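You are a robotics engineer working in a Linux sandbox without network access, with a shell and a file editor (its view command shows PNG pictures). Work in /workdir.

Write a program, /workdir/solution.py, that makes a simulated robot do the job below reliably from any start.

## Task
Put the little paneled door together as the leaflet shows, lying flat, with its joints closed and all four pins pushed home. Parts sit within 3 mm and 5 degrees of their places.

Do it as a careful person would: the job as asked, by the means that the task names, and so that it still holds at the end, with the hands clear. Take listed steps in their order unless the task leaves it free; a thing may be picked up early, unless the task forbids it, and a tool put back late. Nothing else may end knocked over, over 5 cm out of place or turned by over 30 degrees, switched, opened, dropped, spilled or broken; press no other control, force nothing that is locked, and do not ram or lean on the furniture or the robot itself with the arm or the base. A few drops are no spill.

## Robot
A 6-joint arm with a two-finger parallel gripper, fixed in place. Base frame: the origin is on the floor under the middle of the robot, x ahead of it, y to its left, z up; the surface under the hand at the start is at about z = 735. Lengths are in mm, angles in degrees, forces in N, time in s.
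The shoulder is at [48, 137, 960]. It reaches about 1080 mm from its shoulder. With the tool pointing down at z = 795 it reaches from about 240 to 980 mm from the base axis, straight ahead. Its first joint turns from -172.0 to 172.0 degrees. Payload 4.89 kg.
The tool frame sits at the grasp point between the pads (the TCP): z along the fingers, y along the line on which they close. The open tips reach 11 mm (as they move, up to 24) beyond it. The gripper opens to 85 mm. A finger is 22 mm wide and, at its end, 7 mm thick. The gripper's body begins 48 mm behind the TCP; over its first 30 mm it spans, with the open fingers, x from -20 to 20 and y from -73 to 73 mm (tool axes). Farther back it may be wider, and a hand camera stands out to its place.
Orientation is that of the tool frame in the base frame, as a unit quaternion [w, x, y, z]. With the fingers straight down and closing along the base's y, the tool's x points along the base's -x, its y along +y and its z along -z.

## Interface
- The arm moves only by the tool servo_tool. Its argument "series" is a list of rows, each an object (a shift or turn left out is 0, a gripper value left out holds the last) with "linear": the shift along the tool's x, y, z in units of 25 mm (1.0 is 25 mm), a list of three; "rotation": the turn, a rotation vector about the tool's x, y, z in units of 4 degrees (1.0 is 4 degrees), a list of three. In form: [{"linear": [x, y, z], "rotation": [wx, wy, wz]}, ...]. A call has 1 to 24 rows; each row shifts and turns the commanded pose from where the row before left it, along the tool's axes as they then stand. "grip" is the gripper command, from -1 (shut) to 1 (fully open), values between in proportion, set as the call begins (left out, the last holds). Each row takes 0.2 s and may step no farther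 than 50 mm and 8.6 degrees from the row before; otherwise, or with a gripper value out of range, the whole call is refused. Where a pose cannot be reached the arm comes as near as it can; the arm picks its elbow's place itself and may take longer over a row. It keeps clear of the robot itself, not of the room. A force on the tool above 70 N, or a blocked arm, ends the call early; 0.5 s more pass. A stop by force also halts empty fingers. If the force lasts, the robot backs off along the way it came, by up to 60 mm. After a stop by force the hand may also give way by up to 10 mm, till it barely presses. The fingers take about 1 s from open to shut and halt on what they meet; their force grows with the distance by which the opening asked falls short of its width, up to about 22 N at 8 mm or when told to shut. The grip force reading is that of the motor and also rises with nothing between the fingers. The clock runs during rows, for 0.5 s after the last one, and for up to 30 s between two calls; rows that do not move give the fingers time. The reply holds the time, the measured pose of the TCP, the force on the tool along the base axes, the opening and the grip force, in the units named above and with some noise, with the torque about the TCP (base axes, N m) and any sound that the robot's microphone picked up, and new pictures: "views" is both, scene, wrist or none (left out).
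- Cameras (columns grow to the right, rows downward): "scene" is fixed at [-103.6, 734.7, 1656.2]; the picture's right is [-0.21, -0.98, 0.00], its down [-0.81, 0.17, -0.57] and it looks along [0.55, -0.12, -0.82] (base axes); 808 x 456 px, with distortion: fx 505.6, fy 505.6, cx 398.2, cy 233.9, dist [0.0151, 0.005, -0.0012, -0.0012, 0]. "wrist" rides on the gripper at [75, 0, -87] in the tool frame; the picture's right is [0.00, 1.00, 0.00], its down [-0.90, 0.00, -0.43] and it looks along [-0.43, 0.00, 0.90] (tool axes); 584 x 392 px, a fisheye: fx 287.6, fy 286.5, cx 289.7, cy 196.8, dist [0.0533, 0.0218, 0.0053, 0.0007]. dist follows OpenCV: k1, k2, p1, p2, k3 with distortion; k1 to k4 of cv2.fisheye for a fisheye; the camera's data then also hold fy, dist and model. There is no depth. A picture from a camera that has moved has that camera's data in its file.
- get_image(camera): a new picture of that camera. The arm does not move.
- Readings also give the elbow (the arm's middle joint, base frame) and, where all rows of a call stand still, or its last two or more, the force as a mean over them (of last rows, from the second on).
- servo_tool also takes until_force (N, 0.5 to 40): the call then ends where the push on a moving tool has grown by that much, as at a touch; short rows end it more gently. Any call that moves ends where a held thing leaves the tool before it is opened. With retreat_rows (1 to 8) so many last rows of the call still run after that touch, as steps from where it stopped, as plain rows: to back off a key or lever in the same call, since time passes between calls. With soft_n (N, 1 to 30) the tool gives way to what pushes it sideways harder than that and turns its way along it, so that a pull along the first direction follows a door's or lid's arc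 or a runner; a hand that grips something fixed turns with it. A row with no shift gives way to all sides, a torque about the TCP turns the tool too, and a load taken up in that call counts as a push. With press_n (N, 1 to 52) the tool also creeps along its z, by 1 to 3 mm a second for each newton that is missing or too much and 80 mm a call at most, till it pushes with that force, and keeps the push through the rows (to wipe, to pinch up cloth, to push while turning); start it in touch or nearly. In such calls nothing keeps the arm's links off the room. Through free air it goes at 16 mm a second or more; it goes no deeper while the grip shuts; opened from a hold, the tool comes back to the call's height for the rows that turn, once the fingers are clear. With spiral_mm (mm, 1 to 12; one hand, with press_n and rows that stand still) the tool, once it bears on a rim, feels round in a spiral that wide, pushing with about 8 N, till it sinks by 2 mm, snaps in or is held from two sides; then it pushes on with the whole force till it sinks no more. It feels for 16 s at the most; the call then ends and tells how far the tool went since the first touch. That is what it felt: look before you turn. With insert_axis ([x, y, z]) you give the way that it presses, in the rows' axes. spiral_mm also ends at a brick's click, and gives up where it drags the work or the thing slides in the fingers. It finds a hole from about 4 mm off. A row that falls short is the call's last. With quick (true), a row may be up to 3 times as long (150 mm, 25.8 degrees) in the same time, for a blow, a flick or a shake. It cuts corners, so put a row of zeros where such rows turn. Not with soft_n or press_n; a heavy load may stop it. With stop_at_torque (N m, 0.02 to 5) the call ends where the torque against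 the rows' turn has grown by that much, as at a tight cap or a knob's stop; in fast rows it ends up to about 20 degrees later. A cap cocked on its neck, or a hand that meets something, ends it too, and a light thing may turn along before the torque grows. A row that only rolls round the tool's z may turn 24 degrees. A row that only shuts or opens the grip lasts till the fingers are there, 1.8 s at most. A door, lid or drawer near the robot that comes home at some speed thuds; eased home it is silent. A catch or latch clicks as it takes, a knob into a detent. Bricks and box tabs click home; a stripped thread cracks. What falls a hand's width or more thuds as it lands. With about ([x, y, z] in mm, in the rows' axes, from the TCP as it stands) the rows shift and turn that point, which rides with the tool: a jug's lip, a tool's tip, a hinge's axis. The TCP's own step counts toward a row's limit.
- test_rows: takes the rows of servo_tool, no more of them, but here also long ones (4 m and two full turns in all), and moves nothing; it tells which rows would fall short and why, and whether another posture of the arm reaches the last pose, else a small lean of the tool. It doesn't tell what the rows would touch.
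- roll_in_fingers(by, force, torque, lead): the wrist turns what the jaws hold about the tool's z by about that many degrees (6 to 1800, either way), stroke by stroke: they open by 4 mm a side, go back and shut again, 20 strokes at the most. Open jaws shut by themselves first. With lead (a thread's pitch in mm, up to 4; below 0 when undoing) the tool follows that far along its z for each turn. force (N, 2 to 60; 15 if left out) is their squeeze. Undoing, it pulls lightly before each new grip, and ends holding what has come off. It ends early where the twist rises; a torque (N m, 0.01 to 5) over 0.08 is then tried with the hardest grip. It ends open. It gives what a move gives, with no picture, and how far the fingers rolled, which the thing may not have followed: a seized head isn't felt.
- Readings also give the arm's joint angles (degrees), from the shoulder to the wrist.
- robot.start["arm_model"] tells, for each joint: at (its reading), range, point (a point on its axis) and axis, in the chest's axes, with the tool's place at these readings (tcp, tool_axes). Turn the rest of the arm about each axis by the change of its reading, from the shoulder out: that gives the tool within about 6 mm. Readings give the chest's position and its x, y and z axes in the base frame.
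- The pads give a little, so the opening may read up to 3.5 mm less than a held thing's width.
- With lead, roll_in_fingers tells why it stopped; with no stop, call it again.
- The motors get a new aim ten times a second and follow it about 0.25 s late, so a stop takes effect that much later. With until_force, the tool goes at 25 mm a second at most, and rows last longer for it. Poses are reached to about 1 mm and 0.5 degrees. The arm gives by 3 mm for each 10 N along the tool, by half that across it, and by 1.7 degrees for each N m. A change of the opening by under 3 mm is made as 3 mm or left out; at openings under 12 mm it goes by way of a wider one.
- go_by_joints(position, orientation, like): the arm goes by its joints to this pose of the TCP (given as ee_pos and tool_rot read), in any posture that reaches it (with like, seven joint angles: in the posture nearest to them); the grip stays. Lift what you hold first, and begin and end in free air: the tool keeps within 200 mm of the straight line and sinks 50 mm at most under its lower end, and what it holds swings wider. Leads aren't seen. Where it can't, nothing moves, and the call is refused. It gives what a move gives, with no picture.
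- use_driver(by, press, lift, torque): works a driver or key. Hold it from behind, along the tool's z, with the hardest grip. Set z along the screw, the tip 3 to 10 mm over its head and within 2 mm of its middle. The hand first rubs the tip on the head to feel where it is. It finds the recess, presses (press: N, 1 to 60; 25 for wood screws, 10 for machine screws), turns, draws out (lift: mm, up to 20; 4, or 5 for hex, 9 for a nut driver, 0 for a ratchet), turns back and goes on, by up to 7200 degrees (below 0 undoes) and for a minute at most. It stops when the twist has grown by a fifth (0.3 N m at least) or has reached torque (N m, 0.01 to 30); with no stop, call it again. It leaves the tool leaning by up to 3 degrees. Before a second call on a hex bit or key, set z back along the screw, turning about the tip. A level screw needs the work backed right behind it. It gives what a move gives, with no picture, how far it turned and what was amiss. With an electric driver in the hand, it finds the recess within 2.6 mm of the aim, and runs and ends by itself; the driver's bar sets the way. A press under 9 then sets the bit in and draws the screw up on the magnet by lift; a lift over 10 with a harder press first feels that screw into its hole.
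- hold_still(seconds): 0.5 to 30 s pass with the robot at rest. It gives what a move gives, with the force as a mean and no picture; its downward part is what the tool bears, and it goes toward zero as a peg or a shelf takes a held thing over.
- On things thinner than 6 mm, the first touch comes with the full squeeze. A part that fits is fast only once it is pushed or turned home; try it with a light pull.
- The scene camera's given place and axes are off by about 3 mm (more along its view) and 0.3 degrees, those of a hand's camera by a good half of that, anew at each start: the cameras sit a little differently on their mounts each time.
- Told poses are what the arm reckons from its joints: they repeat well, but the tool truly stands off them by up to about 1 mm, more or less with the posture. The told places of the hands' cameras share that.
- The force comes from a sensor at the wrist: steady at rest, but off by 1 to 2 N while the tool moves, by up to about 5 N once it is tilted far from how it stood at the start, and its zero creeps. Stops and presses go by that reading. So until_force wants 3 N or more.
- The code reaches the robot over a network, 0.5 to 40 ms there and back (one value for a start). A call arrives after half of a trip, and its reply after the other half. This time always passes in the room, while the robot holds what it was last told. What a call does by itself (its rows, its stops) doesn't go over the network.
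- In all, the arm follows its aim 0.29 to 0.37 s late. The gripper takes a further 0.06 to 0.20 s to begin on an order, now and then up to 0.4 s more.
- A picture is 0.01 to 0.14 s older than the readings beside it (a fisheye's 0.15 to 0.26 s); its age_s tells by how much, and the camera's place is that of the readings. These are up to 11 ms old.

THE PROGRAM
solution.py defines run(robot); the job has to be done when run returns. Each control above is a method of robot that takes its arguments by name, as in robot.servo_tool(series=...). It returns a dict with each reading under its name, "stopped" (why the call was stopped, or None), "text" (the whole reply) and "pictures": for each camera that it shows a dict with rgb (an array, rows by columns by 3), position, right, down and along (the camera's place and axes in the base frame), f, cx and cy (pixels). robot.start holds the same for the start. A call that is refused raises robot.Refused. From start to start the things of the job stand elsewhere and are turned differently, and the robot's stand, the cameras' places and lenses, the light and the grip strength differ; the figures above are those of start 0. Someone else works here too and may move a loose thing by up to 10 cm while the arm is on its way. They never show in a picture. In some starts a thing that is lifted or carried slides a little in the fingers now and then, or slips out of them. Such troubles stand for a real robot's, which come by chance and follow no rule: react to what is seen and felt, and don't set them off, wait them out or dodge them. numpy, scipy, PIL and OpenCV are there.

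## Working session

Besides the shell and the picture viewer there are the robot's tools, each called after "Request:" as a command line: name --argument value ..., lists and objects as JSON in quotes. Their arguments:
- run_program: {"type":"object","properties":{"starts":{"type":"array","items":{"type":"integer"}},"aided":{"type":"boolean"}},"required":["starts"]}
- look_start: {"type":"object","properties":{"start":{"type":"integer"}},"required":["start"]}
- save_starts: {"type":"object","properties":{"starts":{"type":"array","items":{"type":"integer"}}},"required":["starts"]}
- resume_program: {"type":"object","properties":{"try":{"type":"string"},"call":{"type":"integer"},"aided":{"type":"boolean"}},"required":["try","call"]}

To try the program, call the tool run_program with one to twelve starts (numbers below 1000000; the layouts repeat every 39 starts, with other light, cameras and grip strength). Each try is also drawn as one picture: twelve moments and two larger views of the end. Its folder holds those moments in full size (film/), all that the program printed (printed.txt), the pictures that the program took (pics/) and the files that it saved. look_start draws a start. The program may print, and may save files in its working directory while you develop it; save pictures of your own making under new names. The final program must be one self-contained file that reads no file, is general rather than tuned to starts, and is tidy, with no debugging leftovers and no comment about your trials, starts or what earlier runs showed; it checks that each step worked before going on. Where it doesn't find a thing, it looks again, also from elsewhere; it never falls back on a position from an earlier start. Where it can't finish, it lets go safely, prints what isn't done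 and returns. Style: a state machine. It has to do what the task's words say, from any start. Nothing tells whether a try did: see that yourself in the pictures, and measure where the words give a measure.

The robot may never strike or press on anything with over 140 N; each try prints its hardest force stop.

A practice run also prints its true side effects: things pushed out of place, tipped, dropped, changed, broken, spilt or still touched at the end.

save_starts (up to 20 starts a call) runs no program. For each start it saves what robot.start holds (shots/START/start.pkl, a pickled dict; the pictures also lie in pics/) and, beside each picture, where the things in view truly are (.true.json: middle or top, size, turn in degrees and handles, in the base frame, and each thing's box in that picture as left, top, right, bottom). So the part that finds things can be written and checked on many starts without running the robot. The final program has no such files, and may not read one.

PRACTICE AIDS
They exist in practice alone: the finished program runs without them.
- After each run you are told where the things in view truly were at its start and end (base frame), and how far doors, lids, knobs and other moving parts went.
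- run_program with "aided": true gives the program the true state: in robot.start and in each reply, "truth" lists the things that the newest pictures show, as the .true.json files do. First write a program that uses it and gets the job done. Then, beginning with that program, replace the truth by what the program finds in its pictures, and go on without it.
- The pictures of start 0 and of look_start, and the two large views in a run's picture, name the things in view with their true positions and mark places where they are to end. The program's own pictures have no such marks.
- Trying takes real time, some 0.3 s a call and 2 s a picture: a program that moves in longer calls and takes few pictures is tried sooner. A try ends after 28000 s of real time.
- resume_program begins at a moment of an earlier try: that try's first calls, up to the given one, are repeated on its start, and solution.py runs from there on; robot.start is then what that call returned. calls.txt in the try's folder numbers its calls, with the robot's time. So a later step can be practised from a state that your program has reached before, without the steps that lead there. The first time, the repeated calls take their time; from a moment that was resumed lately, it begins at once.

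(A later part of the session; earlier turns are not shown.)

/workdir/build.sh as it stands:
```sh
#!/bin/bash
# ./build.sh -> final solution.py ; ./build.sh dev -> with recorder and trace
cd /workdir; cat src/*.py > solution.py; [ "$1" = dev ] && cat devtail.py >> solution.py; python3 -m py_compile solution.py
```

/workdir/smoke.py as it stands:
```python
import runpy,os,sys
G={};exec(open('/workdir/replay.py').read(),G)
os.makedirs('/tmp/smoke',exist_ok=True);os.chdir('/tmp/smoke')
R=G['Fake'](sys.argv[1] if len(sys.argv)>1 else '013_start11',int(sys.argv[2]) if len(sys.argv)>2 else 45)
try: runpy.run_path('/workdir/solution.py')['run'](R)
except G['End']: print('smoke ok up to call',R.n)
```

```bash
cd /workdir && cat src/80_job.py; ls runs/045_start95 runs/045_start93; cat runs/045_start95/calls.txt | head -60
```

```text
# ----------------------------------------------------------------------------------------------
# The job
# ----------------------------------------------------------------------------------------------

# The camera's x, y and z over the door's home, and the hand's turn and lean.
SURVEY = [(0, -170, 380, 0, -15), (-240, -150, 300, 25, -10), (-200, -120, 280, -80, -20), (0, -60, 210, 0, -10),
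          (0, -260, 250, 0, -10), (200, -120, 280, 80, -20), (240, -150, 300, -25, -10)]
WIDER_SURVEY = [(-330, -260, 240, 40, 0), (-330, -60, 260, 0, 25), (-60, -110, 330, 70, 10), (-90, -30, 300, -90, -10),
                (90, -30, 300, 90, -10), (310, 0, 280, 0, 10), (300, -270, 240, -40, 0)]


class State(enum.Enum):
    LOCATE = "finding the work place"
    SURVEY = "finding the parts"
    RECOVER = "laying a fallen part flat"
    HINGE_STILE = "laying the hinge stile against the batten"
    RAILS = "fitting the three rails"
    HINGE_PINS = "pinning the hinge side"
    PANELS = "sliding in the two panels"
    KNOB_STILE = "fitting the knob stile"
    KNOB_PINS = "pinning the knob side"
    INSPECT = "checking the door"
    DONE = "done"


class Job:
    """The state machine.  Each handler does one action, or finds its step done, and names the next state."""

    PATIENCE, MAX_ACTIONS = 10, 400

    def __init__(self, robot):
        self.robot = robot
        self.worker = Worker(robot)
        self.arm, self.bench, self.planner = self.worker.arm, self.worker.bench, self.worker.planner
        self.inspected = False
        self.handlers = {
            State.LOCATE: self.locate,
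            State.SURVEY: self.survey,
            State.RECOVER: self.recover,
            State.HINGE_STILE: lambda: self.fit_parts([HINGE_SLOT], State.RAILS),
            State.RAILS: lambda: self.fit_parts(RAIL_SLOTS, State.HINGE_PINS),
            State.HINGE_PINS: lambda: self.fit_pins(HINGE_STILE, State.PANELS),
            State.PANELS: lambda: self.fit_parts(PANEL_SLOTS, State.KNOB_STILE),
            State.KNOB_STILE: lambda: self.fit_parts([KNOB_SLOT], State.KNOB_PINS),
            State.KNOB_PINS: lambda: self.fit_pins(KNOB_STILE, State.INSPECT),
            State.INSPECT: self.inspect,
        }

    def run(self):
        """Runs until the door is done, or until PATIENCE setbacks have come with no progress between them."""
        state, setbacks, least_left = State.LOCATE, 0, np.inf
        for _ in range(self.MAX_ACTIONS):
            try:
                state = self.handlers[state]()
            except Exception as trouble:  # whatever went wrong, the hand must come clear
                print(f"While {state.value}: {trouble}.")
                with contextlib.suppress(self.robot.Refused):
                    self.worker.come_clear()
                self.inspected, setbacks = False, setbacks + 1
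                if setbacks == self.PATIENCE:
                    break
                state = State.SURVEY if self.bench.home else State.LOCATE
            if len(self.undone()) < least_left:
                setbacks, least_left = 0, len(self.undone())
            if state is State.DONE:
                print("The door is put together.")
                return
        print("Not done:", ", ".join(self.undone()))

    def undone(self):
        parts = [slot.kind.name for slot in [HINGE_SLOT] + SLOTS if not self.bench.part_in(slot)]
        return parts + ["pin"] * (STOCK[PIN] - sum(pin.slot is not None for pin in self.bench.all(PIN)))

    def camera_at(self, frame, x, y, z, turn, lean):
        """The hand that has its camera there, or as near to there as the arm reaches."""
        place, base = frame([x, y, z]), self.arm.kinematics.base
        outward = unit((place - base) * [1, 1, 0])
        hands = [Hand(place, frame.yaw + 90 + turn + twist, lean).placing(CAMERA_PLACE, place + shift * outward)
                 for twist in (0, 30, -30) for shift in sorted(range(-300, 301, 10), key=abs)]
        return next((hand for hand in hands if self.arm.kinematics.reaches(hand) and (
            self.bench.leaflet is None or min(self.planner.gaps([hand], FULL_OPENING).values()) > 10)), None)

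    def locate(self):
        """Finds the job's green mat with the scene camera, and the batten on it from high above."""
        bench, base = self.bench, self.arm.kinematics.base
        scene = View(self.robot.get_image(camera="scene")["pictures"]["scene"])
        room = Chart(flat(0, 0, BENCH_HEIGHT), (-1200, 1400), (-1300, 1300), 10.0)
        green = cv2.GaussianBlur(room.layers([scene], ["mat"], 0.0)["mat"], (0, 0), 15)
        middle = room.points[green > 0.6 * green.max()].mean(0)
        frame = flat(*middle, self.arm.kinematics.bearing(middle) - 90)
        bench.chart, views = Chart(frame, (-450, 450), (-400, 400), 2.0), []
        for x, y in ((0, -40), (-140, 20), (140, 20), (0, -200), (0, 140)):
            hand = self.camera_at(frame, x, y, 410, 0, -15)
            if hand:
                self.worker.go(hand, opening=FULL_OPENING)
                views.append(self.worker.view())
                bench.search(views, LIKELY, [HINGE_STILE, BATTEN])
            if bench.all(BATTEN):
                bench.adopt(base)
                bench.leaflet = Thing(LEAFLET, bench.home * flat(0, 60))
                return State.SURVEY
        raise Setback("the batten is not to be seen")

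    def survey(self):
        """Finds every part, from further places if need be, and settles what is in doubt."""
        bench, views = self.bench, []
        for places, least in ((SURVEY, LIKELY), (WIDER_SURVEY, UNLIKELY)):
            for hand in filter(None, (self.camera_at(bench.home, *place) for place in places)):
                self.worker.travel(hand)
                views.append(self.worker.view())
            if bench.mount is None:
                self.measure_camera(views)
            bench.forget(*bench.update(views))
            bench.forget(*bench.doubtful())
            bench.search(views, PLAIN)
            for kind in STOCK:
                self.find(kind, views, least)
            bench.map_room(views)
            if bench.fallen():
                return State.RECOVER
            if not bench.missing() and not bench.doubtful():
                break
        if set(bench.missing()) - {PIN}:
            raise Setback(f"the {bench.missing()[0].name} is not to be seen")
        for rail in bench.all(END_RAIL):
            self.examine_groove(rail)
        return State.HINGE_STILE

    def measure_camera(self, views):
        """Measures how the camera sits on the hand from the flat parts, which all the pictures share."""
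        bench = self.bench
        bench.search(views, LIKELY)
        bench.mount = calibrate(bench.things, views)
        bench.adopt(self.arm.kinematics.base)
        bench.find_leaflet(views)
        bench.things = bench.all(BATTEN)
        self.arm.centre_on_pads(np.clip(np.median([pad_offset(view) for view in views]), -1.5, 1.5))

    def find(self, kind, views, least):
        """Follows up the guesses at missing things of a kind; all but a plainly upright pin get a close look."""
        bench = self.bench
        for score, thing in bench.guesses(kind, views, least) if kind in bench.missing() else ():
            if score > PLAIN and thing.pose.tilt < 15 and thing.freedom in (STANDING, SOCKETED):
                bench.admit(score, thing)
            elif bench.has_room_for(thing):
                with contextlib.suppress(NoVantage):
                    self.worker.examine(thing)

    def recover(self):
        """Takes a part that has come to rest on other things, or on its edge, one action further."""
        if not self.bench.fallen():
            return State.SURVEY
        part = max(self.bench.fallen(), key=lambda thing: thing.middle[2])
        self.park(part, [thing for thing in self.bench.besides(part) if thing.distance(part.bulk).min() < 4])
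        return State.RECOVER

    def examine_groove(self, rail):
        """Looks at an end rail from the side until it is clear which side has the groove."""
        for side in (1, -1, 1):
            if rail.groove_evidence > 0.9 or rail.slot:
                return
            outward = side * rail.pose.axes[:, 1]
            self.worker.look(self.planner.vantage(rail.middle + 21 * outward,
                                                  lambda eye: 200 * (eye @ outward) / (eye @ eye)), rail)

    def fit_parts(self, slots, following):
        """Takes the flat parts of one of the leaflet's steps one action further."""
        bench = self.bench
        choices = [(slot, part, bench.in_lane(slot, part), slot.lined_up(bench.frame_of(slot), part))
                   for slot in slots if not bench.part_in(slot) for part in bench.all(slot.kind) if part.slot is None]
        choices = [choice for choice in choices if choice[3] or not bench.joined(choice[1])]
        if not choices:
            return following
        slot, part, in_way, lined_up = min(choices, key=lambda choice: (
            not choice[3], len(choice[2]), norm(bench.home.local(choice[1].pose.p) - choice[0].pose.p)))
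        if in_way:
            self.park(in_way[0])
        elif lined_up:
            self.advance(part, slot)
        else:
            self.bring(part, [Target(pose) for pose in slot.poses(bench.frame_of(slot), slot.run_up)])
        return State.HINGE_STILE

    def advance(self, part, slot):
        """Moves a part that lies before its slot further in: in the fingers where they have room."""
        frame, grasp = self.bench.frame_of(slot), None
        if slot.error(frame, part)[1] > slot.push_length + 6:
            grasp = self.planner.transfer(part, [Target(slot.nearest(frame, part, slot.push_length))])
        if grasp is None:
            self.push_home(part, slot)
        elif grasp.blockers:
            self.park(grasp.blockers[0], (part,))
        else:
            self.worker.slide(grasp, slot)

    def push_home(self, part, slot):
        """Pushes a part the rest of the way into its slot with the fingertips."""
        bench, frame = self.bench, self.bench.frame_of(slot)
        short, way = slot.error(frame, part)[1], frame.axes[:, 1]
        opening = min(FULL_OPENING, 2 * slot.half_width - 40)
        hand, in_way = self.planner.shove(part, way, short, opening)
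        if not hand:
            raise Setback(f"the {part.kind.name} cannot be reached to push it in")
        if in_way:
            return self.park(in_way[0], (part,))
        self.worker.push(part, hand, way, short + (0.3 if part.kind is PANEL else bench.overtravel()), opening)
        frame = bench.frame_of(slot)
        if slot.error(frame, part)[1] > short - 1 and part.slot is None:
            if not slot.seats(frame, part, slack=1.5):
                raise Setback(f"the {part.kind.name} does not go further in")
            part.slot = slot

    def fit_pins(self, kind, following):
        """Takes the pins of one stile one action further."""
        bench = self.bench
        for index, rail_slot in enumerate(PINNED_SLOTS):
            hole = Target.hole(bench.one(kind), index)
            pin = bench.pin_in(hole.socket)
            if pin is None and not bench.loose_pins():
                raise Setback("a pin is not to be seen")
            if pin is None:
                self.bring(min(bench.loose_pins(), key=lambda pin: norm(pin.pose.p - hole.pose.p)), [hole])
                return State.HINGE_STILE
            if pin.slot is None:
                self.worker.press(pin)
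                if pin.slot is None:
                    joint = KNOB_SLOT if kind is KNOB_STILE else rail_slot
                    self.push_home(bench.part_in(joint), joint)
                    raise Setback("a pin does not go home")
                return State.HINGE_STILE
        return following

    def bring(self, thing, targets, fixed=(), parking=False):
        """Moves a thing to one of the targets, or does the first thing that this calls for."""
        grasp = self.planner.transfer(thing, targets, fixed)
        if grasp is None and thing.kind is not PIN and not self.planner.grasps(thing, fixed):
            self.rake(thing, fixed)
        elif grasp is None and not parking:
            self.park(thing, fixed)
        elif grasp is None:
            raise Setback(f"there is no way to move the {thing.kind.name}")
        elif grasp.blockers:
            self.park(grasp.blockers[0], (thing, *fixed))
        elif grasp.target.socket:
            self.worker.plug(grasp)
        else:
            self.worker.carry(grasp, parking)

    def park(self, thing, fixed=()):
        """Gets a thing out of the way; a pin that cannot be stood up from where it is gets a better place to lie."""
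        targets = self.planner.parking(thing)
        if thing.kind is PIN and not self.planner.transfer(thing, targets, fixed):
            targets = self.planner.layings(thing)
        self.bring(thing, targets, fixed, parking=True)

    def rake(self, thing, fixed):
        """Draws a flat part that lies beyond the reach of a grasp nearer with the fingertips."""
        inward = unit((self.arm.kinematics.base - thing.pose.p) * [1, 1, 0])
        ways = [sign * thing.pose.axes[:, axis] for axis in (0, 1) for sign in (1, -1)]
        for way, distance in itertools.product(sorted(ways, key=lambda way: -way @ inward)[:2], (70, 45, 20)):
            swept = np.vstack([thing.bulk + along * way for along in np.linspace(8, distance + 8, 8)])
            in_way = [other for other in self.bench.obstacles(thing) if other.distance(swept).min() < 2]
            hand, beside = self.planner.shove(thing, way, distance, 36)
            in_way += beside
            if hand and not in_way:
                return self.worker.push(thing, hand, way, distance, 36)
            if hand and set(self.bench.loose()).difference(fixed).issuperset(in_way):
                return self.park(in_way[0], (thing, *fixed))
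        raise Setback(f"the {thing.kind.name} is out of reach")

    def inspect(self):
        """Looks the finished door over from above, which also leaves the hand clear of it."""
        if self.inspected:
            return State.DONE
        for place in ((0, -90, 250, 0, -10), (0, -200, 300, 0, -10)):
            self.worker.look(self.camera_at(self.bench.home, *place))
        self.inspected = True
        return State.HINGE_STILE


def run(robot):
    Job(robot).run()
runs/045_start93:
calls.txt
film
film.png
pics
printed.txt
solution.py

runs/045_start95:
calls.txt
film
film.png
pics
printed.txt
solution.py
1 0.0 s get_image
2 4.2 s servo_tool
3 5.1 s servo_tool
4 7.8 s servo_tool
5 8.7 s servo_tool
6 11.0 s servo_tool
7 11.9 s servo_tool
8 15.8 s servo_tool
9 16.7 s servo_tool
10 20.0 s servo_tool
11 20.9 s servo_tool
12 22.8 s servo_tool
13 23.7 s servo_tool
14 26.8 s servo_tool
15 27.7 s servo_tool
16 31.7 s servo_tool
17 32.5 s servo_tool
18 64.6 s servo_tool
19 65.5 s servo_tool
20 71.0 s servo_tool
21 71.8 s servo_tool
22 73.9 s servo_tool
23 76.4 s servo_tool
24 77.9 s servo_tool
25 79.4 s servo_tool
26 81.9 s servo_tool
27 83.4 s servo_tool
28 84.3 s servo_tool
29 86.4 s servo_tool
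30 87.3 s servo_tool
31 89.7 s servo_tool
32 90.6 s servo_tool
33 94.5 s servo_tool
34 95.4 s servo_tool
35 98.5 s servo_tool
36 99.4 s servo_tool
37 101.4 s servo_tool
38 102.2 s servo_tool
39 105.4 s servo_tool
40 106.3 s servo_tool
41 110.2 s servo_tool
42 111.1 s servo_tool
43 145.7 s servo_tool
44 146.6 s servo_tool
45 148.7 s servo_tool
46 149.6 s servo_tool
47 152.5 s servo_tool
48 153.4 s servo_tool
49 158.9 s servo_tool
50 159.8 s servo_tool
51 165.3 s servo_tool
52 166.4 s servo_tool
53 167.3 s servo_tool
54 170.9 s servo_tool
55 171.8 s servo_tool
56 174.3 s servo_tool
57 175.2 s servo_tool
58 208.1 s servo_tool
59 209.0 s servo_tool
60 211.5 s servo_tool
```

```bash
cd /workdir && sed -n 262,420p src/60_planner.py
```

```text
        yaws = [yaw for yaw in bench.home.yaw + np.arange(0, 360, 15) if thing.kind is not END_RAIL
                or abs(wrap(yaw - self.kinematics.bearing(bench.home.p), 180)) > 40]
        return self.spots(thing, footprint, yaws, 840)

    def layings(self, pin):
        """Targets at which a fallen pin lies so that it can be stood up from there."""
        targets, parking = [], self.parking(pin)
        footprint = np.vstack([ring(20, 0, 0, 24), face((20, 60), 15, 0)])
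        spots = self.spots(pin, footprint, self.kinematics.bearing(pin.pose.p) + np.arange(120, 241, 20), 800)
        for spot in sorted(spots, key=lambda spot: spot.cost):
            pose = spot.pose * Pose([0, 0, 7], rotation([0, 90, 0]))
            grasp = len(targets) < 5 and self.transfer(Thing(PIN, pose, LEANING), parking, self.bench.things)
            if grasp:
                targets.append(Target(pose, spot.cost + grasp.cost))
        return targets

    def shove(self, thing, way, distance, opening):
        """The hand whose fingertips just touch a flat part in order to push it, and what is in the way."""
        tips = hand_spheres(round(opening), round(opening))
        tips = tips[0][tips[1] == 0]
        best = (np.inf, None, [])
        for turn, lean in itertools.product((0, 180), LEANS):
            hand = pinch(thing.middle, heading(way) + turn, lean, opening, BENCH_HEIGHT + 3)
            backs = np.arange(thing.kind.size[0] + 40, 0, -0.25)
            low_tips = hand(tips)[hand(tips)[:, 2] < BENCH_HEIGHT + 45]
            touching = thing.distance(low_tips - backs[:, None, None] * way)
            hand = hand.shifted(-backs[np.argmax(touching.min(1) < 0)] * way)
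            stops = [hand.shifted(along * way) for along in np.linspace(-8, distance, 4)]
            if all(map(self.works_at, stops)):
                costs, in_way = zip(*(self.judge(stop, opening, opening, [thing]) for stop in stops))
                in_way = list(dict.fromkeys(sum(in_way, [])))
                if set(self.bench.loose()).issuperset(in_way):
                    best = min(best, (max(costs) + 60 * len(in_way), hand, in_way), key=lambda option: option[0])
        return best[1:]

    def pressing(self, point):
        """The hand whose shut fingertips just touch a point from above."""
        hands = [Hand(point, self.bench.home.yaw + turn, lean).placing([10 * np.sign(lean), 0, tip_reach(0)], point)
                 for turn in range(0, 360, 30) for lean in LEANS]
        judged = [(self.judge(hand.shifted(6 * UP), 0, 0, []), hand) for hand in hands if self.works_at(hand)]
        free = [(cost, hand) for (cost, in_way), hand in judged if not in_way]
        if not free:
            raise Setback("a pin cannot be reached")
        return min(free, key=lambda option: option[0])[1]

    def route(self, start, goal, grasp=None):
        """Waypoints from one raised hand to another that keep clear of the leaflet, with a grasp's load or none."""
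        frame, height, goal = self.bench.chart.frame, max(start.p[2], goal.p[2]), self.kinematics.unwound(goal)
        hand = (grasp.width, None, [grasp.thing], grasp.held(grasp.thing.kind.bulk)) if grasp else (FULL_OPENING,)

        def drawn_in(stop, sideways):
            x, y, _ = frame.local(stop.p)
            p = frame([np.clip(x, -sideways, sideways), min(y, -150), 0])
            return Hand([p[0], p[1], height], stop.turn, stop.lean)

        def pulled(stop, distance, share):
            p = stop.p + distance * unit((self.kinematics.base - stop.p) * [1, 1, 0])
            return Hand([p[0], p[1], height], start.turn + share * (goal.turn - start.turn),
                        start.lean + share * (goal.lean - start.lean))

        def gap(stops):
            stops = [start] + [self.kinematics.unwound(stop) for stop in stops]
            hands = [between for a, b in zip(stops, stops[1:]) for between in line(a, b, 25)]
            if not all(map(self.kinematics.reaches, hands[:-1])):
                return -np.inf
            return min(self.gaps(hands, *hand).values())

        routes = self.detours(start, goal, grasp) if grasp else []
        routes += [[goal], [start.at_height(height), goal.at_height(height), goal],
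                   [drawn_in(start, 400), goal], [drawn_in(goal, 400), goal],
                   [drawn_in(start, 400), drawn_in(goal, 400), goal],
                   [drawn_in(start, 400), drawn_in(start, 0), drawn_in(goal, 0), drawn_in(goal, 400), goal]]
        routes += [[pulled(start, distance, share), pulled(goal, distance, 1 - share), goal]
                   for distance in (90, 180, 280) for share in (0.05, 0.3)]
        enough = min(6.0, *self.gaps([start, goal], *hand).values()) - 0.5
        return next((stops for stops in routes if gap(stops) >= enough), None) or max(routes, key=gap)

    def detours(self, start, goal, grasp, count=1500):
        """The routes by two stops that keep a load the most over free mat, and above all off standing pins."""
        kind, chart, others = grasp.thing.kind, self.bench.chart, self.bench.obstacles(grasp.thing)
        pins = [thing for thing in others if thing.freedom is STANDING and kind is not PIN]
        carried = start * grasp.held
        footprint = (ring(*carried.p, 18, 8) if kind is PIN else carried(face(*kind.size[:2], 0, 20))) - start.p
        ends = np.array([[*hand.p[:2], hand.turn, hand.lean] for hand in (start, goal)])
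        random = np.random.default_rng(0)
        shares = np.sort(random.uniform(-0.4, 1.4, (count, 2, 2)).clip(0, 1), 1).repeat(2, 2)
        stops = np.tile(ends[[0, 0, 0, 1]], (count, 1, 1))
        stops[:, 1:3] += shares * (ends[1] - ends[0])
        stops[:, 1:3, :2] += random.normal(0, 1, (count, 2, 2)) * random.uniform(0, 130, (count, 1, 1))
        legs = np.diff(stops, axis=1)
        passed = stops[:, :3, None] + np.linspace(0.05, 0.95, 10)[:, None] * legs[:, :, None]
        spots = ((passed[..., 0] + 1j * passed[..., 1])[..., None]
                 + np.exp(1j * np.radians(passed[..., 2:3] - start.turn)) * (footprint[:, 0] + 1j * footprint[:, 1]))
        cells = chart.cells(np.stack([spots.real, spots.imag, 0 * spots.real], -1))
        free, from_pins = (View.read(self.free_room(things), cells) for things in (others, pins))
        risk = 0.08 + ramp(free.min(-1), 14, 2) + 2 * (free < 2).mean(-1) + 3 * ramp(from_pins.min(-1), 20, 8)
        cost = (np.maximum(norm(legs[..., :2]) / 25, norm(legs[..., 2:]) / 7) * risk.mean(-1)).sum(1)
        height = max(start.p[2], goal.p[2])
        return [[Hand([x, y, height], turn, lean) for x, y, turn, lean in stops[i, 1:3]] + [goal]
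                for i in np.argsort(cost)[:12]]

    def vantage(self, point, merit):
        """The hand for a close picture of a point whose camera has the greatest merit(eye)."""
        hands = [Hand(point, yaw, lean).backed(distance) for yaw in range(0, 360, 20)
                 for lean in (-20, 0, 20, 35) for distance in (125, 170, 240)]
        hands = [hand for hand in hands if self.kinematics.reaches(hand)]
        hands.sort(key=lambda hand: 0.01 * self.strain(hand) - merit(hand(CAMERA_PLACE) - point))
        things = [thing for thing in self.bench.obstacles() if thing.distance(point) > 8]
        for hand in hands:
            if (min(self.gaps([hand], FULL_OPENING).values()) > 12
                    and all(thing.entry(hand(CAMERA_PLACE), point[None])[0] > 1 for thing in things)):
                return hand
        raise NoVantage("there is no place to look from")
```

```bash
cd /workdir && sed -n 1,190p src/50_bench.py
```

```text
# ----------------------------------------------------------------------------------------------
# What is known of the bench
# ----------------------------------------------------------------------------------------------

BENCH_HEIGHT = 735.0
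CLUTTER_HEIGHT = 48.0
UNLIKELY, LIKELY, CERTAIN, PLAIN = 0.35, 0.6, 0.75, 0.86
BADGE_WEIGHTS = {"brass": 1.5, "walnut": 0.5}


class Chart:
    """A grid on the bench, onto which the layers of several pictures are laid."""

    def __init__(self, frame, x, y, pitch):
        self.frame, self.pitch = frame, pitch
        self.corner = np.array([x[0], y[0]], float)
        ticks = [np.arange(low, high, pitch) for low, high in (x, y)]
        self.points = frame(np.stack(np.meshgrid(*ticks, [0.0], indexing="ij"), -1)[:, :, 0])

    def cells(self, points):
        """Points as (column, row) of the grid, the way View.read takes them."""
        return ((self.frame.local(points)[..., :2] - self.corner) / self.pitch)[..., ::-1]

    def layers(self, views, names, height, hiding=(), unseen=0.0):
        """The layers at that height; steep and near sights count most, those of hiding things not at all.

        Spots that no picture shows get the value unseen.
        """
        points = self.points + height * UP
        sums, weights = np.full((len(names), *points.shape[:2]), 1e-3 * unseen), 1e-3
        for view in views:
            clear = view.clear.copy()
            for thing in hiding:
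                for solid in thing.kind.bodies:
                    view.paint(clear, thing.pose(solid.points), 0.0, rim=2)
            pixels, sight = view.project(points), view.frame.p - points
            weight = view.read(clear, pixels) * (sight[..., 2] / norm(sight)) ** 2 * 300 / norm(sight)
            sums += [weight * view.read(view.layers[name], pixels) for name in names]
            weights = weights + weight
        return dict(zip(names, (sums / weights).astype(np.float32)))

    def distances(self, free):
        """How far each cell is from the nearest one that is not free."""
        return np.minimum(cv2.distanceTransform(free, cv2.DIST_L2, 5), 500) * self.pitch

    def peaks(self, score, least, apart, count):
        """The cells of the highest scores, best first."""
        score = score.copy()
        for _ in range(count):
            row, column = np.unravel_index(np.argmax(score), score.shape)
            if score[row, column] < least:
                return
            cv2.circle(score, (int(column), int(row)), int(apart / self.pitch), -1.0, -1)
            yield row, column

    def matches(self, kind, layers, count=6):
        """The level poses at which a kind's shape fits the layers best."""
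        span = np.ceil((norm(kind.size[:2]) + 9) / self.pitch) * self.pitch
        ticks = np.arange(-span, span + 0.1, self.pitch)
        grid = np.stack(np.meshgrid(ticks, ticks, [THICKNESS / 2], indexing="ij"), -1)[:, :, 0]
        main = kind.marks[0][0]
        badges = [mark for mark in kind.marks if mark[0] in BADGE_WEIGHTS]
        yaws = np.arange(0, kind.symmetry if badges else min(kind.symmetry, 180), 4.0)
        best, best_yaw = np.full(self.points.shape[:2], -1.0, np.float32), 0.0
        for yaw in yaws:
            distance = Thing(kind, flat(0, 0, 0, yaw)).distance(grid)
            inside, outside = distance < -1, (distance > 3) & (distance < 9)
            score = cv2.filter2D(layers[main], -1, inside / inside.sum() - outside / outside.sum())
            for name, points in badges:
                kernel = np.zeros(inside.shape)
                cells = np.rint((points @ about_z(yaw).T + span)[:, :2] / self.pitch).astype(int)
                np.add.at(kernel, tuple(cells.T), 1 / len(cells))
                score += BADGE_WEIGHTS[name] * (cv2.filter2D(layers[name], -1, kernel) - 0.6)
            best, best_yaw = np.maximum(best, score), np.where(score > best, yaw, best_yaw)
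        return [Pose(self.points[cell], about_z(self.frame.yaw + best_yaw[cell]))
                for cell in self.peaks(best, 0.2, 16, count)]


def fitted(thing, views, others, spans=(7, 4, 2.5, 2.5), doubt=5.0):
    """Refines a guessed thing; gives its likeness and the thing."""
    refine(thing, views, others, spans, doubt)
    return likeness(thing, views, others) or 0.0, thing


def credible(score, thing):
    """Whether a close look has borne a thing out; a dark pin in a shadow shows less of its outline."""
    return (score or 0.0) >= (LIKELY if thing.kind is PIN else CERTAIN)


def best_of(scored):
    return max(scored, key=lambda pair: pair[0], default=(0.0, None))


def ranked(scored, least):
    return sorted((pair for pair in scored if pair[0] >= least), key=lambda pair: -pair[0])


def pin_pose(head, yaw, tilt):
    """A pin from the middle of its head, which is tilted from the upright towards yaw."""
    return Pose(head, rotation(tilt * about_z(yaw)[:, 1])) * flat(0, 0, -PIN_HEAD)


class Bench:
    """The things on the bench, kept up to date from the pictures.

    home is the door's frame when its hinge stile lies against the batten.
    """

    def __init__(self):
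        self.things = []
        self.mount = self.home = self.chart = self.leaflet = self.room = self.clutter = None

    def all(self, *kinds):
        return [thing for thing in self.things if thing.kind in kinds]

    def one(self, kind):
        return self.all(kind)[0]

    def besides(self, *things):
        return [thing for thing in self.things if thing not in things]

    def obstacles(self, *ignoring):
        return self.besides(*ignoring) + [self.leaflet] * (self.leaflet is not None)

    def loose(self):
        return [thing for thing in self.things if thing.kind not in (BATTEN, HOLDER) and not self.joined(thing)]

    def joined(self, thing):
        """Whether a thing is in the door, or partly in."""
        if thing.kind is PIN:
            return thing.socket is not None and thing.socket[0].kind is not HOLDER
        if thing.kind is HINGE_STILE:
            return thing.slot is not None or any(map(self.part_in, SLOTS))
        door = self.frame_of(KNOB_SLOT)
        return any(slot.lined_up(door, thing) and slot.error(door, thing)[1] < slot.run_up - 16 for slot in SLOTS)

    def loose_pins(self):
        return [pin for pin in self.all(PIN) if not self.joined(pin)]

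    def riders(self, thing):
        """The loose pins that rest on top of a flat part."""
        return [pin for pin in self.loose_pins() if thing.kind is not PIN
                and pin.bulk[:, 2].min() > BENCH_HEIGHT + 10 and thing.distance(pin.bulk).min() < 3]

    def fallen(self):
        """The flat parts that do not lie flat on the bench."""
        return [thing for thing in self.things if thing.freedom is PERCHED or thing.upended]

    def doubtful(self):
        """What the last pictures hardly bore out; flat things are excused while a missing one may lie on them."""
        excused = any(kind is not PIN for kind in self.missing())
        return [thing for thing in self.besides(*self.all(BATTEN))
                if not thing.slot and (thing.likeness or 0) < PLAIN and (thing.kind is PIN or not excused)]

    def forget(self, *things):
        """Drops things from what is known, together with those that they hold."""
        gone = list(things)
        if any(thing.kind is HINGE_STILE for thing in gone):
            gone += [thing for thing in self.besides(*gone) if thing.slot]
        gone += [thing for thing in self.besides(*gone) if thing.socket and thing.socket[0] in gone]
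        self.things = self.besides(*gone)

    def missing(self):
        return [kind for kind, count in STOCK.items() for _ in range(count - len(self.all(kind, UPENDED.get(kind))))]

    def frame_of(self, slot):
        """The frame that a slot is given in."""
        return next((stile.pose for stile in self.all(HINGE_STILE) if slot is not HINGE_SLOT), self.home)

    def part_in(self, slot):
        return next((thing for thing in self.things if thing.slot is slot), None)

    def pin_in(self, socket):
        return next((thing for thing in self.things if thing.socket == socket), None)

    def in_lane(self, slot, part):
        """The things, other than the door and the part, that are in the way into a slot."""
        frame = self.frame_of(slot)
        return [thing for thing in self.besides(part, *self.all(BATTEN)) if not self.joined(thing)
                and slot.lane.distance(frame.local(thing.bulk)).min() < (5 if thing.kind is PIN else 0)]

    def overtravel(self):
        """How far beyond its place a part is pushed, so that the batten is sure to stop the door."""
        return 3.5 + np.clip(-self.home.local(self.one(HINGE_STILE).pose.p)[1], 0.0, 30.0)

    def floor(self, point):
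        """The height of the flat thing under a point, or of the bench; a narrow gap does not count."""
        eye, feet = np.array([*point[:2], BENCH_HEIGHT + 500]), ring(*point[:2], BENCH_HEIGHT, 3, 6)
```

```bash
cd /workdir && cat src/20_arm.py; cat replay.py; cat devtail.py
```

```text
# ----------------------------------------------------------------------------------------------
# The arm
# ----------------------------------------------------------------------------------------------

FULL_OPENING = 85.0
CAMERA_PLACE = np.array([75.0, 0.0, -87.0])


def tip_reach(opening):
    """How far the fingertips stand out beyond the TCP."""
    return np.interp(opening, [0, 14, 25, 40, 55, 70, 85], [24.0, 24.1, 23.9, 22.3, 19.8, 16.0, 10.5])


def grip_command(opening):
    return float(np.clip(2 * opening / FULL_OPENING - 1, -1, 1))


def line(start, goal, pace):
    """Evenly spaced hands from start to goal, at most pace (mm) and 7 degrees apart."""
    first, last = (np.array([hand.turn, hand.lean, hand.cant]) for hand in (start, goal))
    swing = norm(last - first) * (1.3 if max(abs(start.cant), abs(goal.cant)) > 2 else 1.0)
    count = int(np.ceil(max(norm(goal.p - start.p) / pace, swing / 7.0, 1.0)))
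    return [Hand(start.p + share * (goal.p - start.p), *(first + share * (last - first)))
            for share in np.arange(1, count + 1) / count]


class Kinematics:
    """Tells which poses the arm reaches with its elbow up."""

    STRETCH = 0.988
    ROLL_LIMIT = 166.0

    def __init__(self, start):
        model = start["arm_model"]
        points, axes = np.array(model["point"], float), np.array(model["axis"], float)
        side = axes[1]

        def link(a, b):
            return norm(np.cross(points[b] - points[a], side))

        self.base = points[0] + start["chest position"]
        self.length = link(1, 3) + link(3, 4)
        self.offset = (points[5] - points[0]) @ side
        self.wrist = abs((points[6] - points[5]) @ axes[5])
        self.tool = abs((np.array(model["tcp"]) - points[5]) @ axes[6])

    def bearing(self, p):
        """The heading of the arm's plane when it reaches for p."""
        d = np.asarray(p)[:2] - self.base[:2]
        return heading(d) - np.degrees(np.arcsin(min(1.0, self.offset / norm(d))))

    def wrist_points(self, hand):
        """The wrist's two joints and the forearm's end, from the tool inwards."""
        along = hand.axes[:, 2]
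        outer = hand.p - self.tool * along
        side = about_z(self.bearing(outer))[:, 1]
        inner = outer - self.wrist * unit(np.cross(along, side))
        return np.array([outer, inner, inner - self.offset * side])

    def solve(self, hand):
        """How far the arm is stretched (1 is straight) and the roll of its last joint."""
        outer, inner, forearm = self.wrist_points(hand)
        x, y, _ = (outer - inner) @ hand.axes
        return norm(forearm - self.base) / self.length, np.degrees(np.arctan2(y, -x))

    def reaches(self, hand):
        stretch, roll = self.solve(hand)
        return 0.2 < stretch < self.STRETCH and abs(roll) < self.ROLL_LIMIT

    def unwound(self, hand):
        """The same pose, with the yaw counted the way that the last joint can turn to it."""
        bearing = self.bearing(hand.p - self.tool * hand.axes[:, 2])
        middle = bearing - self.solve(hand)[1]
        return Hand(hand.p, middle + wrap(hand.turn - middle), hand.lean, hand.cant)


class Arm:
    """Moves the tool.  Rows count from the commanded pose, which is tracked by a Kalman filter."""

    MAX_ROWS = 24
    REST = {"linear": [0.0, 0.0, 0.0]}
    SCATTER = np.diag([0.4, 0.4, 0.4, 0.15, 0.15, 0.15]) ** 2

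    def __init__(self, robot):
        self.robot = robot
        self.kinematics = Kinematics(robot.start)
        self.pads = Pose([0, 0, 0])
        self.hindrance = None
        self.read(robot.start)
        self.command = self.pose
        self.doubt = 4 * self.SCATTER
        self.aim = self.hand

    def read(self, reply):
        w, x, y, z = reply["tool_rot"]
        self.reply = reply
        self.pose = Pose(reply["ee_pos"], Rotation.from_quat([x, y, z, w]).as_matrix()) * self.pads
        self.opening = reply["opening"]

    def centre_on_pads(self, offset):
        """From now on poses are those of the true middle between the pads, offset along the tool's y."""
        self.pads = Pose([0, offset, 0])
        self.command = self.command * self.pads
        self.aim = self.aim.shifted(offset * self.aim.axes[:, 1])
        self.read(self.reply)

    @property
    def hand(self):
        """The measured pose as a Hand."""
        axes = self.pose.axes
        yaw = heading(axes[:, 1]) - 90
        x, _, z = about_z(yaw)[:, 0] @ axes
        cant = round(np.degrees(np.arcsin(axes[2, 1])) / 2) * 2
        return self.kinematics.unwound(Hand(self.pose.p, yaw, heading([-x, z]), cant))

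    def move(self, *goals, pace=35.0, guard=None, opening=None):
        """Goes through the goals in straight lines.  Returns False if it was stopped on the way."""
        path, last = [], self.aim
        for goal in goals:
            goal = self.kinematics.unwound(goal)
            path += line(last, goal, pace) + [goal] * (len(goals) > 1)
            last = goal
        options = {} if guard is None else {"until_force": guard}
        if opening is not None:
            options["grip"] = grip_command(opening)
        return all(self.send(path[i:i + self.MAX_ROWS], options)
                   for i in range(0, len(path), self.MAX_ROWS))

    def send(self, path, options):
        rows, last = [], self.command
        for pose in path:
            step = self.pads * last.inverse() * pose * self.pads.inverse()
            rows.append({"linear": (step.p / 25).tolist(),
                         "rotation": (rotation_vector(step.axes) / 4).tolist()})
            last = pose
        start = self.command
        self.read(self.robot.servo_tool(series=rows, **options))
        fell_short = norm(path[-1].p - self.pose.p) > 12 or angle_between(path[-1], self.pose) > 3
        self.hindrance = self.reply["stopped"] or fell_short and "the arm fell short"
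        self.aim = self.stopping_place(path) if self.hindrance else path[-1]
        self.track(start, self.hindrance)
        return not self.hindrance

    def stopping_place(self, path):
        """The commanded pose after a stop: on the path, as far along as the tool got."""
        nearest = min(path, key=lambda pose: norm(pose.p - self.pose.p) + angle_between(pose, self.pose))
        way = unit(path[-1].p - self.command.p)
        aim = nearest.shifted(way * ((self.pose.p - nearest.p) @ way))
        strayed = norm(aim.p - self.pose.p) > 2 or angle_between(aim, self.pose) > 1
        return self.hand if strayed else aim

    def track(self, start, stopped):
        carry = np.eye(6)
        carry[:3, 3:] = np.radians(np.cross(self.aim.p - start.p, np.eye(3)))
        self.doubt = carry @ self.doubt @ carry.T + self.SCATTER * (1.0 if stopped else 0.01)
        miss = np.r_[self.pose.p - self.aim.p, rotation_vector(self.pose.axes @ self.aim.axes.T)]
        if norm(miss[:3]) > 3:
            self.doubt = self.doubt + 100 * self.SCATTER
        gain = self.doubt @ np.linalg.inv(self.doubt + self.SCATTER)
        drift = gain @ miss
        self.doubt = (np.eye(6) - gain) @ self.doubt
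        self.command = Pose(self.aim.p + drift[:3], rotation(drift[3:]) @ self.aim.axes)

    def settle(self, goal):
        """Goes to a pose in free air and trims what the joints' stiction leaves."""
        self.move(goal)
        for _ in range(2):
            miss = goal.p - self.pose.p
            if norm(miss[:2]) < 0.45:
                break
            self.move(self.aim.shifted(0.7 * miss))

    def grip(self, opening):
        """Works the fingers with the arm at rest."""
        self.read(self.robot.servo_tool(series=[self.REST], grip=grip_command(opening)))

    def holds(self, width):
        return abs(self.opening - width) < 0.15 * width + 2 and self.reply["gripper_force"] > 8

    def picture(self):
        """A wrist picture taken at rest."""
        self.read(self.robot.servo_tool(series=[self.REST], views="wrist"))
        return self.reply["pictures"]["wrist"]
"""replay a recorded dev run offline: J=replay('012_start1',stop=call, own=False)"""
exec(open('/workdir/dev.py').read())
import io
exec(open('/workdir/devtail.py').read())
class End(BaseException): pass
def records(run):
    f=open(f'/workdir/runs/{run}/replies.pkl','rb');out=[]
    while True:
        try: out.append(pickle.load(f))
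        except EOFError: return out
@functools.lru_cache(None)
def picfiles(run):
    rec=records(run);out={}
    for cam in ('wrist','scene'):
        ns=[n for n in range(1,len(rec)) if cam in rec[n][2]['pictures']]
        fs=sorted(glob.glob(f'/workdir/runs/{run}/pics/*_{cam}.png'),key=lambda f:int(f.split('/')[-1].split('_')[0]))[-len(ns):] if ns else []
        out.update({(n,cam):f for n,f in zip(ns,fs)})
    return out
def picture(run,n,rep,cam='wrist'):
    p=dict(rep['pictures'][cam]);p['rgb']=cv2.imread(picfiles(run)[n,cam])[...,::-1].copy();return p
class Fake:
    Refused=KeyError
    def __init__(s,run,stop):
        s.run=run;s.rec=records(run);s.start=s.rec[0];s.n=0;s.stop=stop;s.truth=[];s.t=0;s.snapfile=f'/workdir/runs/{run}/snaps.pkl' if stop>=10**9 else '/dev/null'
    def __getattr__(s,name):
        def call(**kw):
            if s.n+1>=len(s.rec) or s.n>=s.stop: raise End
            s.n+=1;nm,k,rep=s.rec[s.n]
            if nm!=name or k.get('views')!=kw.get('views'): print('DIVERGED at',s.n);raise End
            rep=dict(rep);rep['pictures']={c:picture(s.run,s.n,rep,c) for c in rep['pictures']}
            if rep['pictures']: s.truth=rep.get('truth') or []
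            s.t=rep.get('time_s',0);return rep
        return call
def replay(run,stop=10**9,out=None):
    R=Fake(run,stop);J=Job(R);_trace(J,R,out or io.StringIO());J.views={}
    f=J.worker.view
    def view():
        V=f();V.rgb=J.arm.reply['pictures']['wrist']['rgb'];J.views[R.n]=V
        for k in sorted(J.views)[:-16]: del J.views[k]
        return V
    J.worker.view=view
    try: J.run()
    except End: pass
    return J
def view_of(run,n,mount,rec=None,pad=0):
    rep=(rec or records(run))[n][2];w,x,y,z=rep['tool_rot']
    V=View(p:=picture(run,n,rep),Pose(rep['ee_pos'],Rotation.from_quat([x,y,z,w]).as_matrix())*Pose([0,pad,0]),rep['opening'],mount);V.rgb=p['rgb'];V.truth=rep.get('truth');return V

def snaps(run):
    f=open(f'/workdir/runs/{run}/snaps.pkl','rb');out={}
    while True:
        try: s=pickle.load(f);out[s[0]]=s
        except EOFError: return out
def restore(run,n,rec=None,sn=None):
    """bench as it was just before the picture of call n, and that view"""
    _,mount,pad,ts,home,leaf,held=(sn or snaps(run))[n];B=Bench();K={k.name:k for k in [*STOCK,*UPENDED.values()]};sl=[HINGE_SLOT]+SLOTS
    fr={tuple(f):f for f in (LEVEL,STANDING,SOCKETED,UPRIGHT,LEANING,PERCHED)}
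    B.things=[Thing(K[t[0]],Pose(t[1],t[2]),fr.get(tuple(t[3]),t[3])) for t in ts]
    for th,t in zip(B.things,ts):
        th.socket=t[5] and (B.things[t[5][0]],t[5][1]);th.slot=None if t[4] is None else th.socket if t[4]==99 else sl[t[4]]
    B.mount=mount;B.home=Pose(*home);B.leaflet=Thing(LEAFLET,Pose(*leaf));B.chart=Chart(B.home,(-450,450),(-390,230),2.0)
    V=view_of(run,n,mount,rec,pad);B.held=None
    if held: B.held=B.things[held[0]];B.held.pose=V.tool*Pose(held[1],held[2])
    return B,V
def grid(ims,cols=2,sc=.8):
    ims=[cv2.resize(i,None,fx=sc,fy=sc,interpolation=cv2.INTER_AREA) for i in ims];ims+=[0*ims[0]]*(-len(ims)%cols)
    cv2.imwrite('/workdir/v/a.png',np.vstack([np.hstack(ims[i:i+cols]) for i in range(0,len(ims),cols)]))


# ---- DEV ONLY ----
import pickle as _pickle, time as _time, traceback as _tb
_NAMES={'hinge stile':(HINGE_STILE,0),'knob stile':(KNOB_STILE,0),'drilled end rail':(END_RAIL,-90),'double-grooved rail':(MIDDLE_RAIL,-90),'raised panel':(PANEL,-90),'walnut pin':(PIN,0),'pin holder':(HOLDER,0)}
class _Rec:
    def __init__(s,robot):
        s.r=robot;s.start=robot.start;s.Refused=robot.Refused;s.n=0;s.truth=[];s.t=0;s.snapfile='snaps.pkl'
        s.f=open('replies.pkl','wb');_pickle.dump(s.strip(robot.start),s.f)
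    @staticmethod
    def strip(rep):
        rep=dict(rep);rep['pictures']={k:{a:b for a,b in v.items() if a!='rgb'} for k,v in (rep.get('pictures') or {}).items()};return rep
    def __getattr__(s,name):
        def call(**kw):
            s.n+=1;rep=getattr(s.r,name)(**kw);_pickle.dump((name,kw,s.strip(rep)),s.f);s.f.flush()
            if rep.get('pictures'): s.truth=rep.get('truth') or []
            s.t=rep.get('time_s',s.t);return rep
        return call
def _trace(J,R,out):
    B,W=J.bench,J.worker
    def log(*a): print(f'{R.n:3d} {R.t:4.0f}s',*a,file=out,flush=True)
    J.log=log
    def desc(t):
        if B.home is None: return t.kind.name
        p=B.home.local(t.pose.p);s=f'{t.kind.name}({p[0]:.1f},{p[1]:.1f}'+(f',z{p[2]:.1f},t{t.pose.tilt:.0f})' if t.kind is PIN else f',{wrap(t.pose.yaw-B.home.yaw):.1f}d'+(f',PERCHED z{p[2]:.0f} t{t.pose.tilt:.0f})' if t.freedom is PERCHED else ')'))
        s+=f' L{t.likeness:.2f}' if t.likeness is not None else ' L-'
        c=[(norm(np.array(x['centre'][:2])-t.pose.p[:2]),x) for x in R.truth if _NAMES.get(x['name'],(0,))[0] is t.kind and 'yaw' in x]
        if c and min(c,key=lambda q:q[0])[0]<120:
            x=min(c,key=lambda q:q[0])[1];e=(t.pose.p-np.array(x['centre']))@B.home.axes
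            s+=f' err[{e[0]:.1f},{e[1]:.1f}'+(f',z{t.pose.p[2]-x["foot_top_z"][0]:.1f}]' if t.kind is PIN else f',{wrap(t.pose.yaw-x["yaw"]-_NAMES[x["name"]][1],t.kind.symmetry):.1f}d]')
        return s+(' SET' if t.slot else '')
    J.desc=desc
    def wrapf(o,name,pre=None,post=None):
        f=getattr(o,name)
        def g(*a,**k):
            if pre: pre(*a,**k)
            r=f(*a,**k)
            if post: post(r,*a,**k)
            return r
        setattr(o,name,g)
    gd=lambda g:f'{desc(g.thing)} turn{wrap(g.hand.turn-B.home.yaw):.0f} lean{g.hand.lean} op{g.opening} cost{g.cost:.0f}'
    for n in ('carry','slide','plug'):
        wrapf(W,n,lambda g,*a,n=n:log(n.upper(),gd(g),'-> (%.0f,%.0f)'%tuple(B.home.local(g.target.pose.p)[:2])))
    wrapf(W,'push',lambda t,h,way,d,op:log('PUSH',desc(t),f'lean{h.lean} d{d:.1f} op{op}'))
    wrapf(W,'press',lambda p:log('PRESS',desc(p)))
    wrapf(W,'examine',lambda p:(log('EXAMINE',desc(p)),setattr(W,'known',list(B.things))),lambda r,p:log('  examined',*[desc(t) for t in B.things if t not in W.known]))
    wrapf(W,'look',None,lambda r,h,*w:log('  look',*map(desc,w)))
    wrapf(B,'update',None,lambda r,*a:r and log('  GONE',*map(desc,r)))
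    def loaded(r,owner):
        g=W.grasp;h0=W.h0;d=h0.inverse()*J.arm.pose.inverse()*g.thing.pose
        t=[x for x in R.truth if x['name']=='walnut pin' and norm(np.array(x['centre'])-g.thing.middle)<40]
        log(f'  load L1.0>1.0 step',np.round(d.p,1),np.round(rotation_vector(d.axes),1),'true',[(x['foot_top_z'][0]-round((J.arm.pose*h0).p[2]),x.get('tilt'),np.round((J.arm.pose*h0).local(x['centre'])[:2],1)) for x in t])
    wrapf(W,'measure_pin',lambda o:setattr(W,'h0',W.grasp.held),loaded)
    def moved(r,*goals,**k):
        if k.get('guard') or not r:
            A=J.arm;log('    move',('ok' if r else 'STOP '+str(A.reply['stopped'])[:40]),'miss',np.round((A.pose.p-goals[-1].p)@(B.home.axes if B.home else np.eye(3)),1),'F',np.round(np.array(A.reply["wrist_force"])@(B.home.axes if B.home else np.eye(3)),0),f'op{A.opening:.1f}')
    wrapf(J.arm,'move',None,moved)
    wrapf(J.arm,'grip',None,lambda r,o:o==0 and log(f'    grip {J.arm.opening:.1f} {J.arm.reply["gripper_force"]:.0f}N'))
    snaps=open(getattr(R,'snapfile','snaps.pkl'),'wb')
    def snap(r):
        if B.leaflet is None: return
        ts=B.things;sl=[HINGE_SLOT]+SLOTS
        _pickle.dump((R.n,B.mount,J.arm.pads.p[1],[(t.kind.name,t.pose.p,t.pose.axes,t.freedom,sl.index(t.slot) if t.slot in sl else bool(t.slot) and 99 or None,(ts.index(t.socket[0]),t.socket[1]) if t.socket and t.socket[0] in ts else None) for t in ts],
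            (B.home.p,B.home.axes),(B.leaflet.pose.p,B.leaflet.pose.axes),W.grasp and W.grasp.thing in ts and (ts.index(W.grasp.thing),W.grasp.held.p,W.grasp.held.axes)),snaps);snaps.flush()
    wrapf(W,'view',None,snap)
    def surveyed(r):
        log('SURVEY mount',np.round(B.mount,2),'pads',np.round(J.arm.pads.p[1],2))
        for t in B.things: log('     ',desc(t),f'g{t.groove_evidence:.1f}' if t.kind is END_RAIL else '')
    wrapf(J,'survey',None,surveyed);J.handlers[State.SURVEY]=J.survey
    wrapf(W,'come_clear',lambda *a:log('SETBACK',_tb.format_exc().strip().split('\n')[-1].replace('<run_path>.Setback: ',''),'@',[l.strip().split(' in ')[-1] for l in _tb.format_exc().split('\n') if 'File' in l and not l.endswith(' in g')][-4:]))
def run(robot):
    R=_Rec(robot);J=Job(R)
    _trace(J,R,open('trace.txt','w'));t0=_time.process_time()
    J.run();J.log('END cpu %.0f'%(_time.process_time()-t0))
```

```bash
cd /workdir && cat runs/045_start95/printed.txt | head -5; cat runs/045_start93/printed.txt | head -12; ./build.sh dev && export OMP_NUM_THREADS=1 OPENBLAS_NUM_THREADS=1 && python3 smoke.py 035_start113 30; ls runs | tail -70 | tr '\n' ' '
```

```text
While fitting the three rails: a move ended early (stopped in row 9: the held thing left the tool; the commanded pose is now the measured one).
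While finding the parts: the knob stile is not to be seen.
While finding the parts: the knob stile is not to be seen.
While finding the parts: the knob stile is not to be seen.
While finding the parts: the knob stile is not to be seen.
While pinning the hinge side: a move ended early (stopped in row 7: the held thing left the tool; the commanded pose is now the measured one).
While sliding in the two panels: a move ended early (stopped in row 21: the held thing left the tool; the commanded pose is now the measured one).
While pinning the knob side: a move ended early (stopped in row 24: the held thing left the tool; the commanded pose is now the measured one).
While pinning the knob side: a pin is not to be seen.
While pinning the knob side: a pin is not to be seen.
While pinning the knob side: a pin is not to be seen.
While pinning the knob side: a pin is not to be seen.
While pinning the knob side: a pin is not to be seen.
While pinning the knob side: a pin is not to be seen.
While pinning the knob side: a pin is not to be seen.
While pinning the knob side: a pin is not to be seen.
While pinning the knob side: a pin is not to be seen.
smoke ok up to call 30
035_start101 035_start104 035_start109 035_start113 035_start120 035_start126 036_start131 036_start137 036_start142 036_start148 036_start153 036_start160 037_start153 038_start142 039_start59 039_start61 039_start62 039_start63 039_start64 039_start65 039_start66 039_start67 039_start68 039_start71 039_start72 039_start73 040_start61 041_start100 041_start22 041_start61 042_start15 042_start200 042_start201 042_start202 042_start203 042_start204 042_start205 042_start206 042_start207 042_start24 042_start63 042_start73 043_start201 043_start207 043_start210 043_start213 044_start75 044_start76 044_start77 044_start78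 044_start79 044_start80 044_start81 044_start82 044_start83 044_start84 044_start85 044_start86 045_start87 045_start88 045_start89 045_start90 045_start91 045_start92 045_start93 045_start94 045_start95 045_start96 045_start97 045_start98 
```

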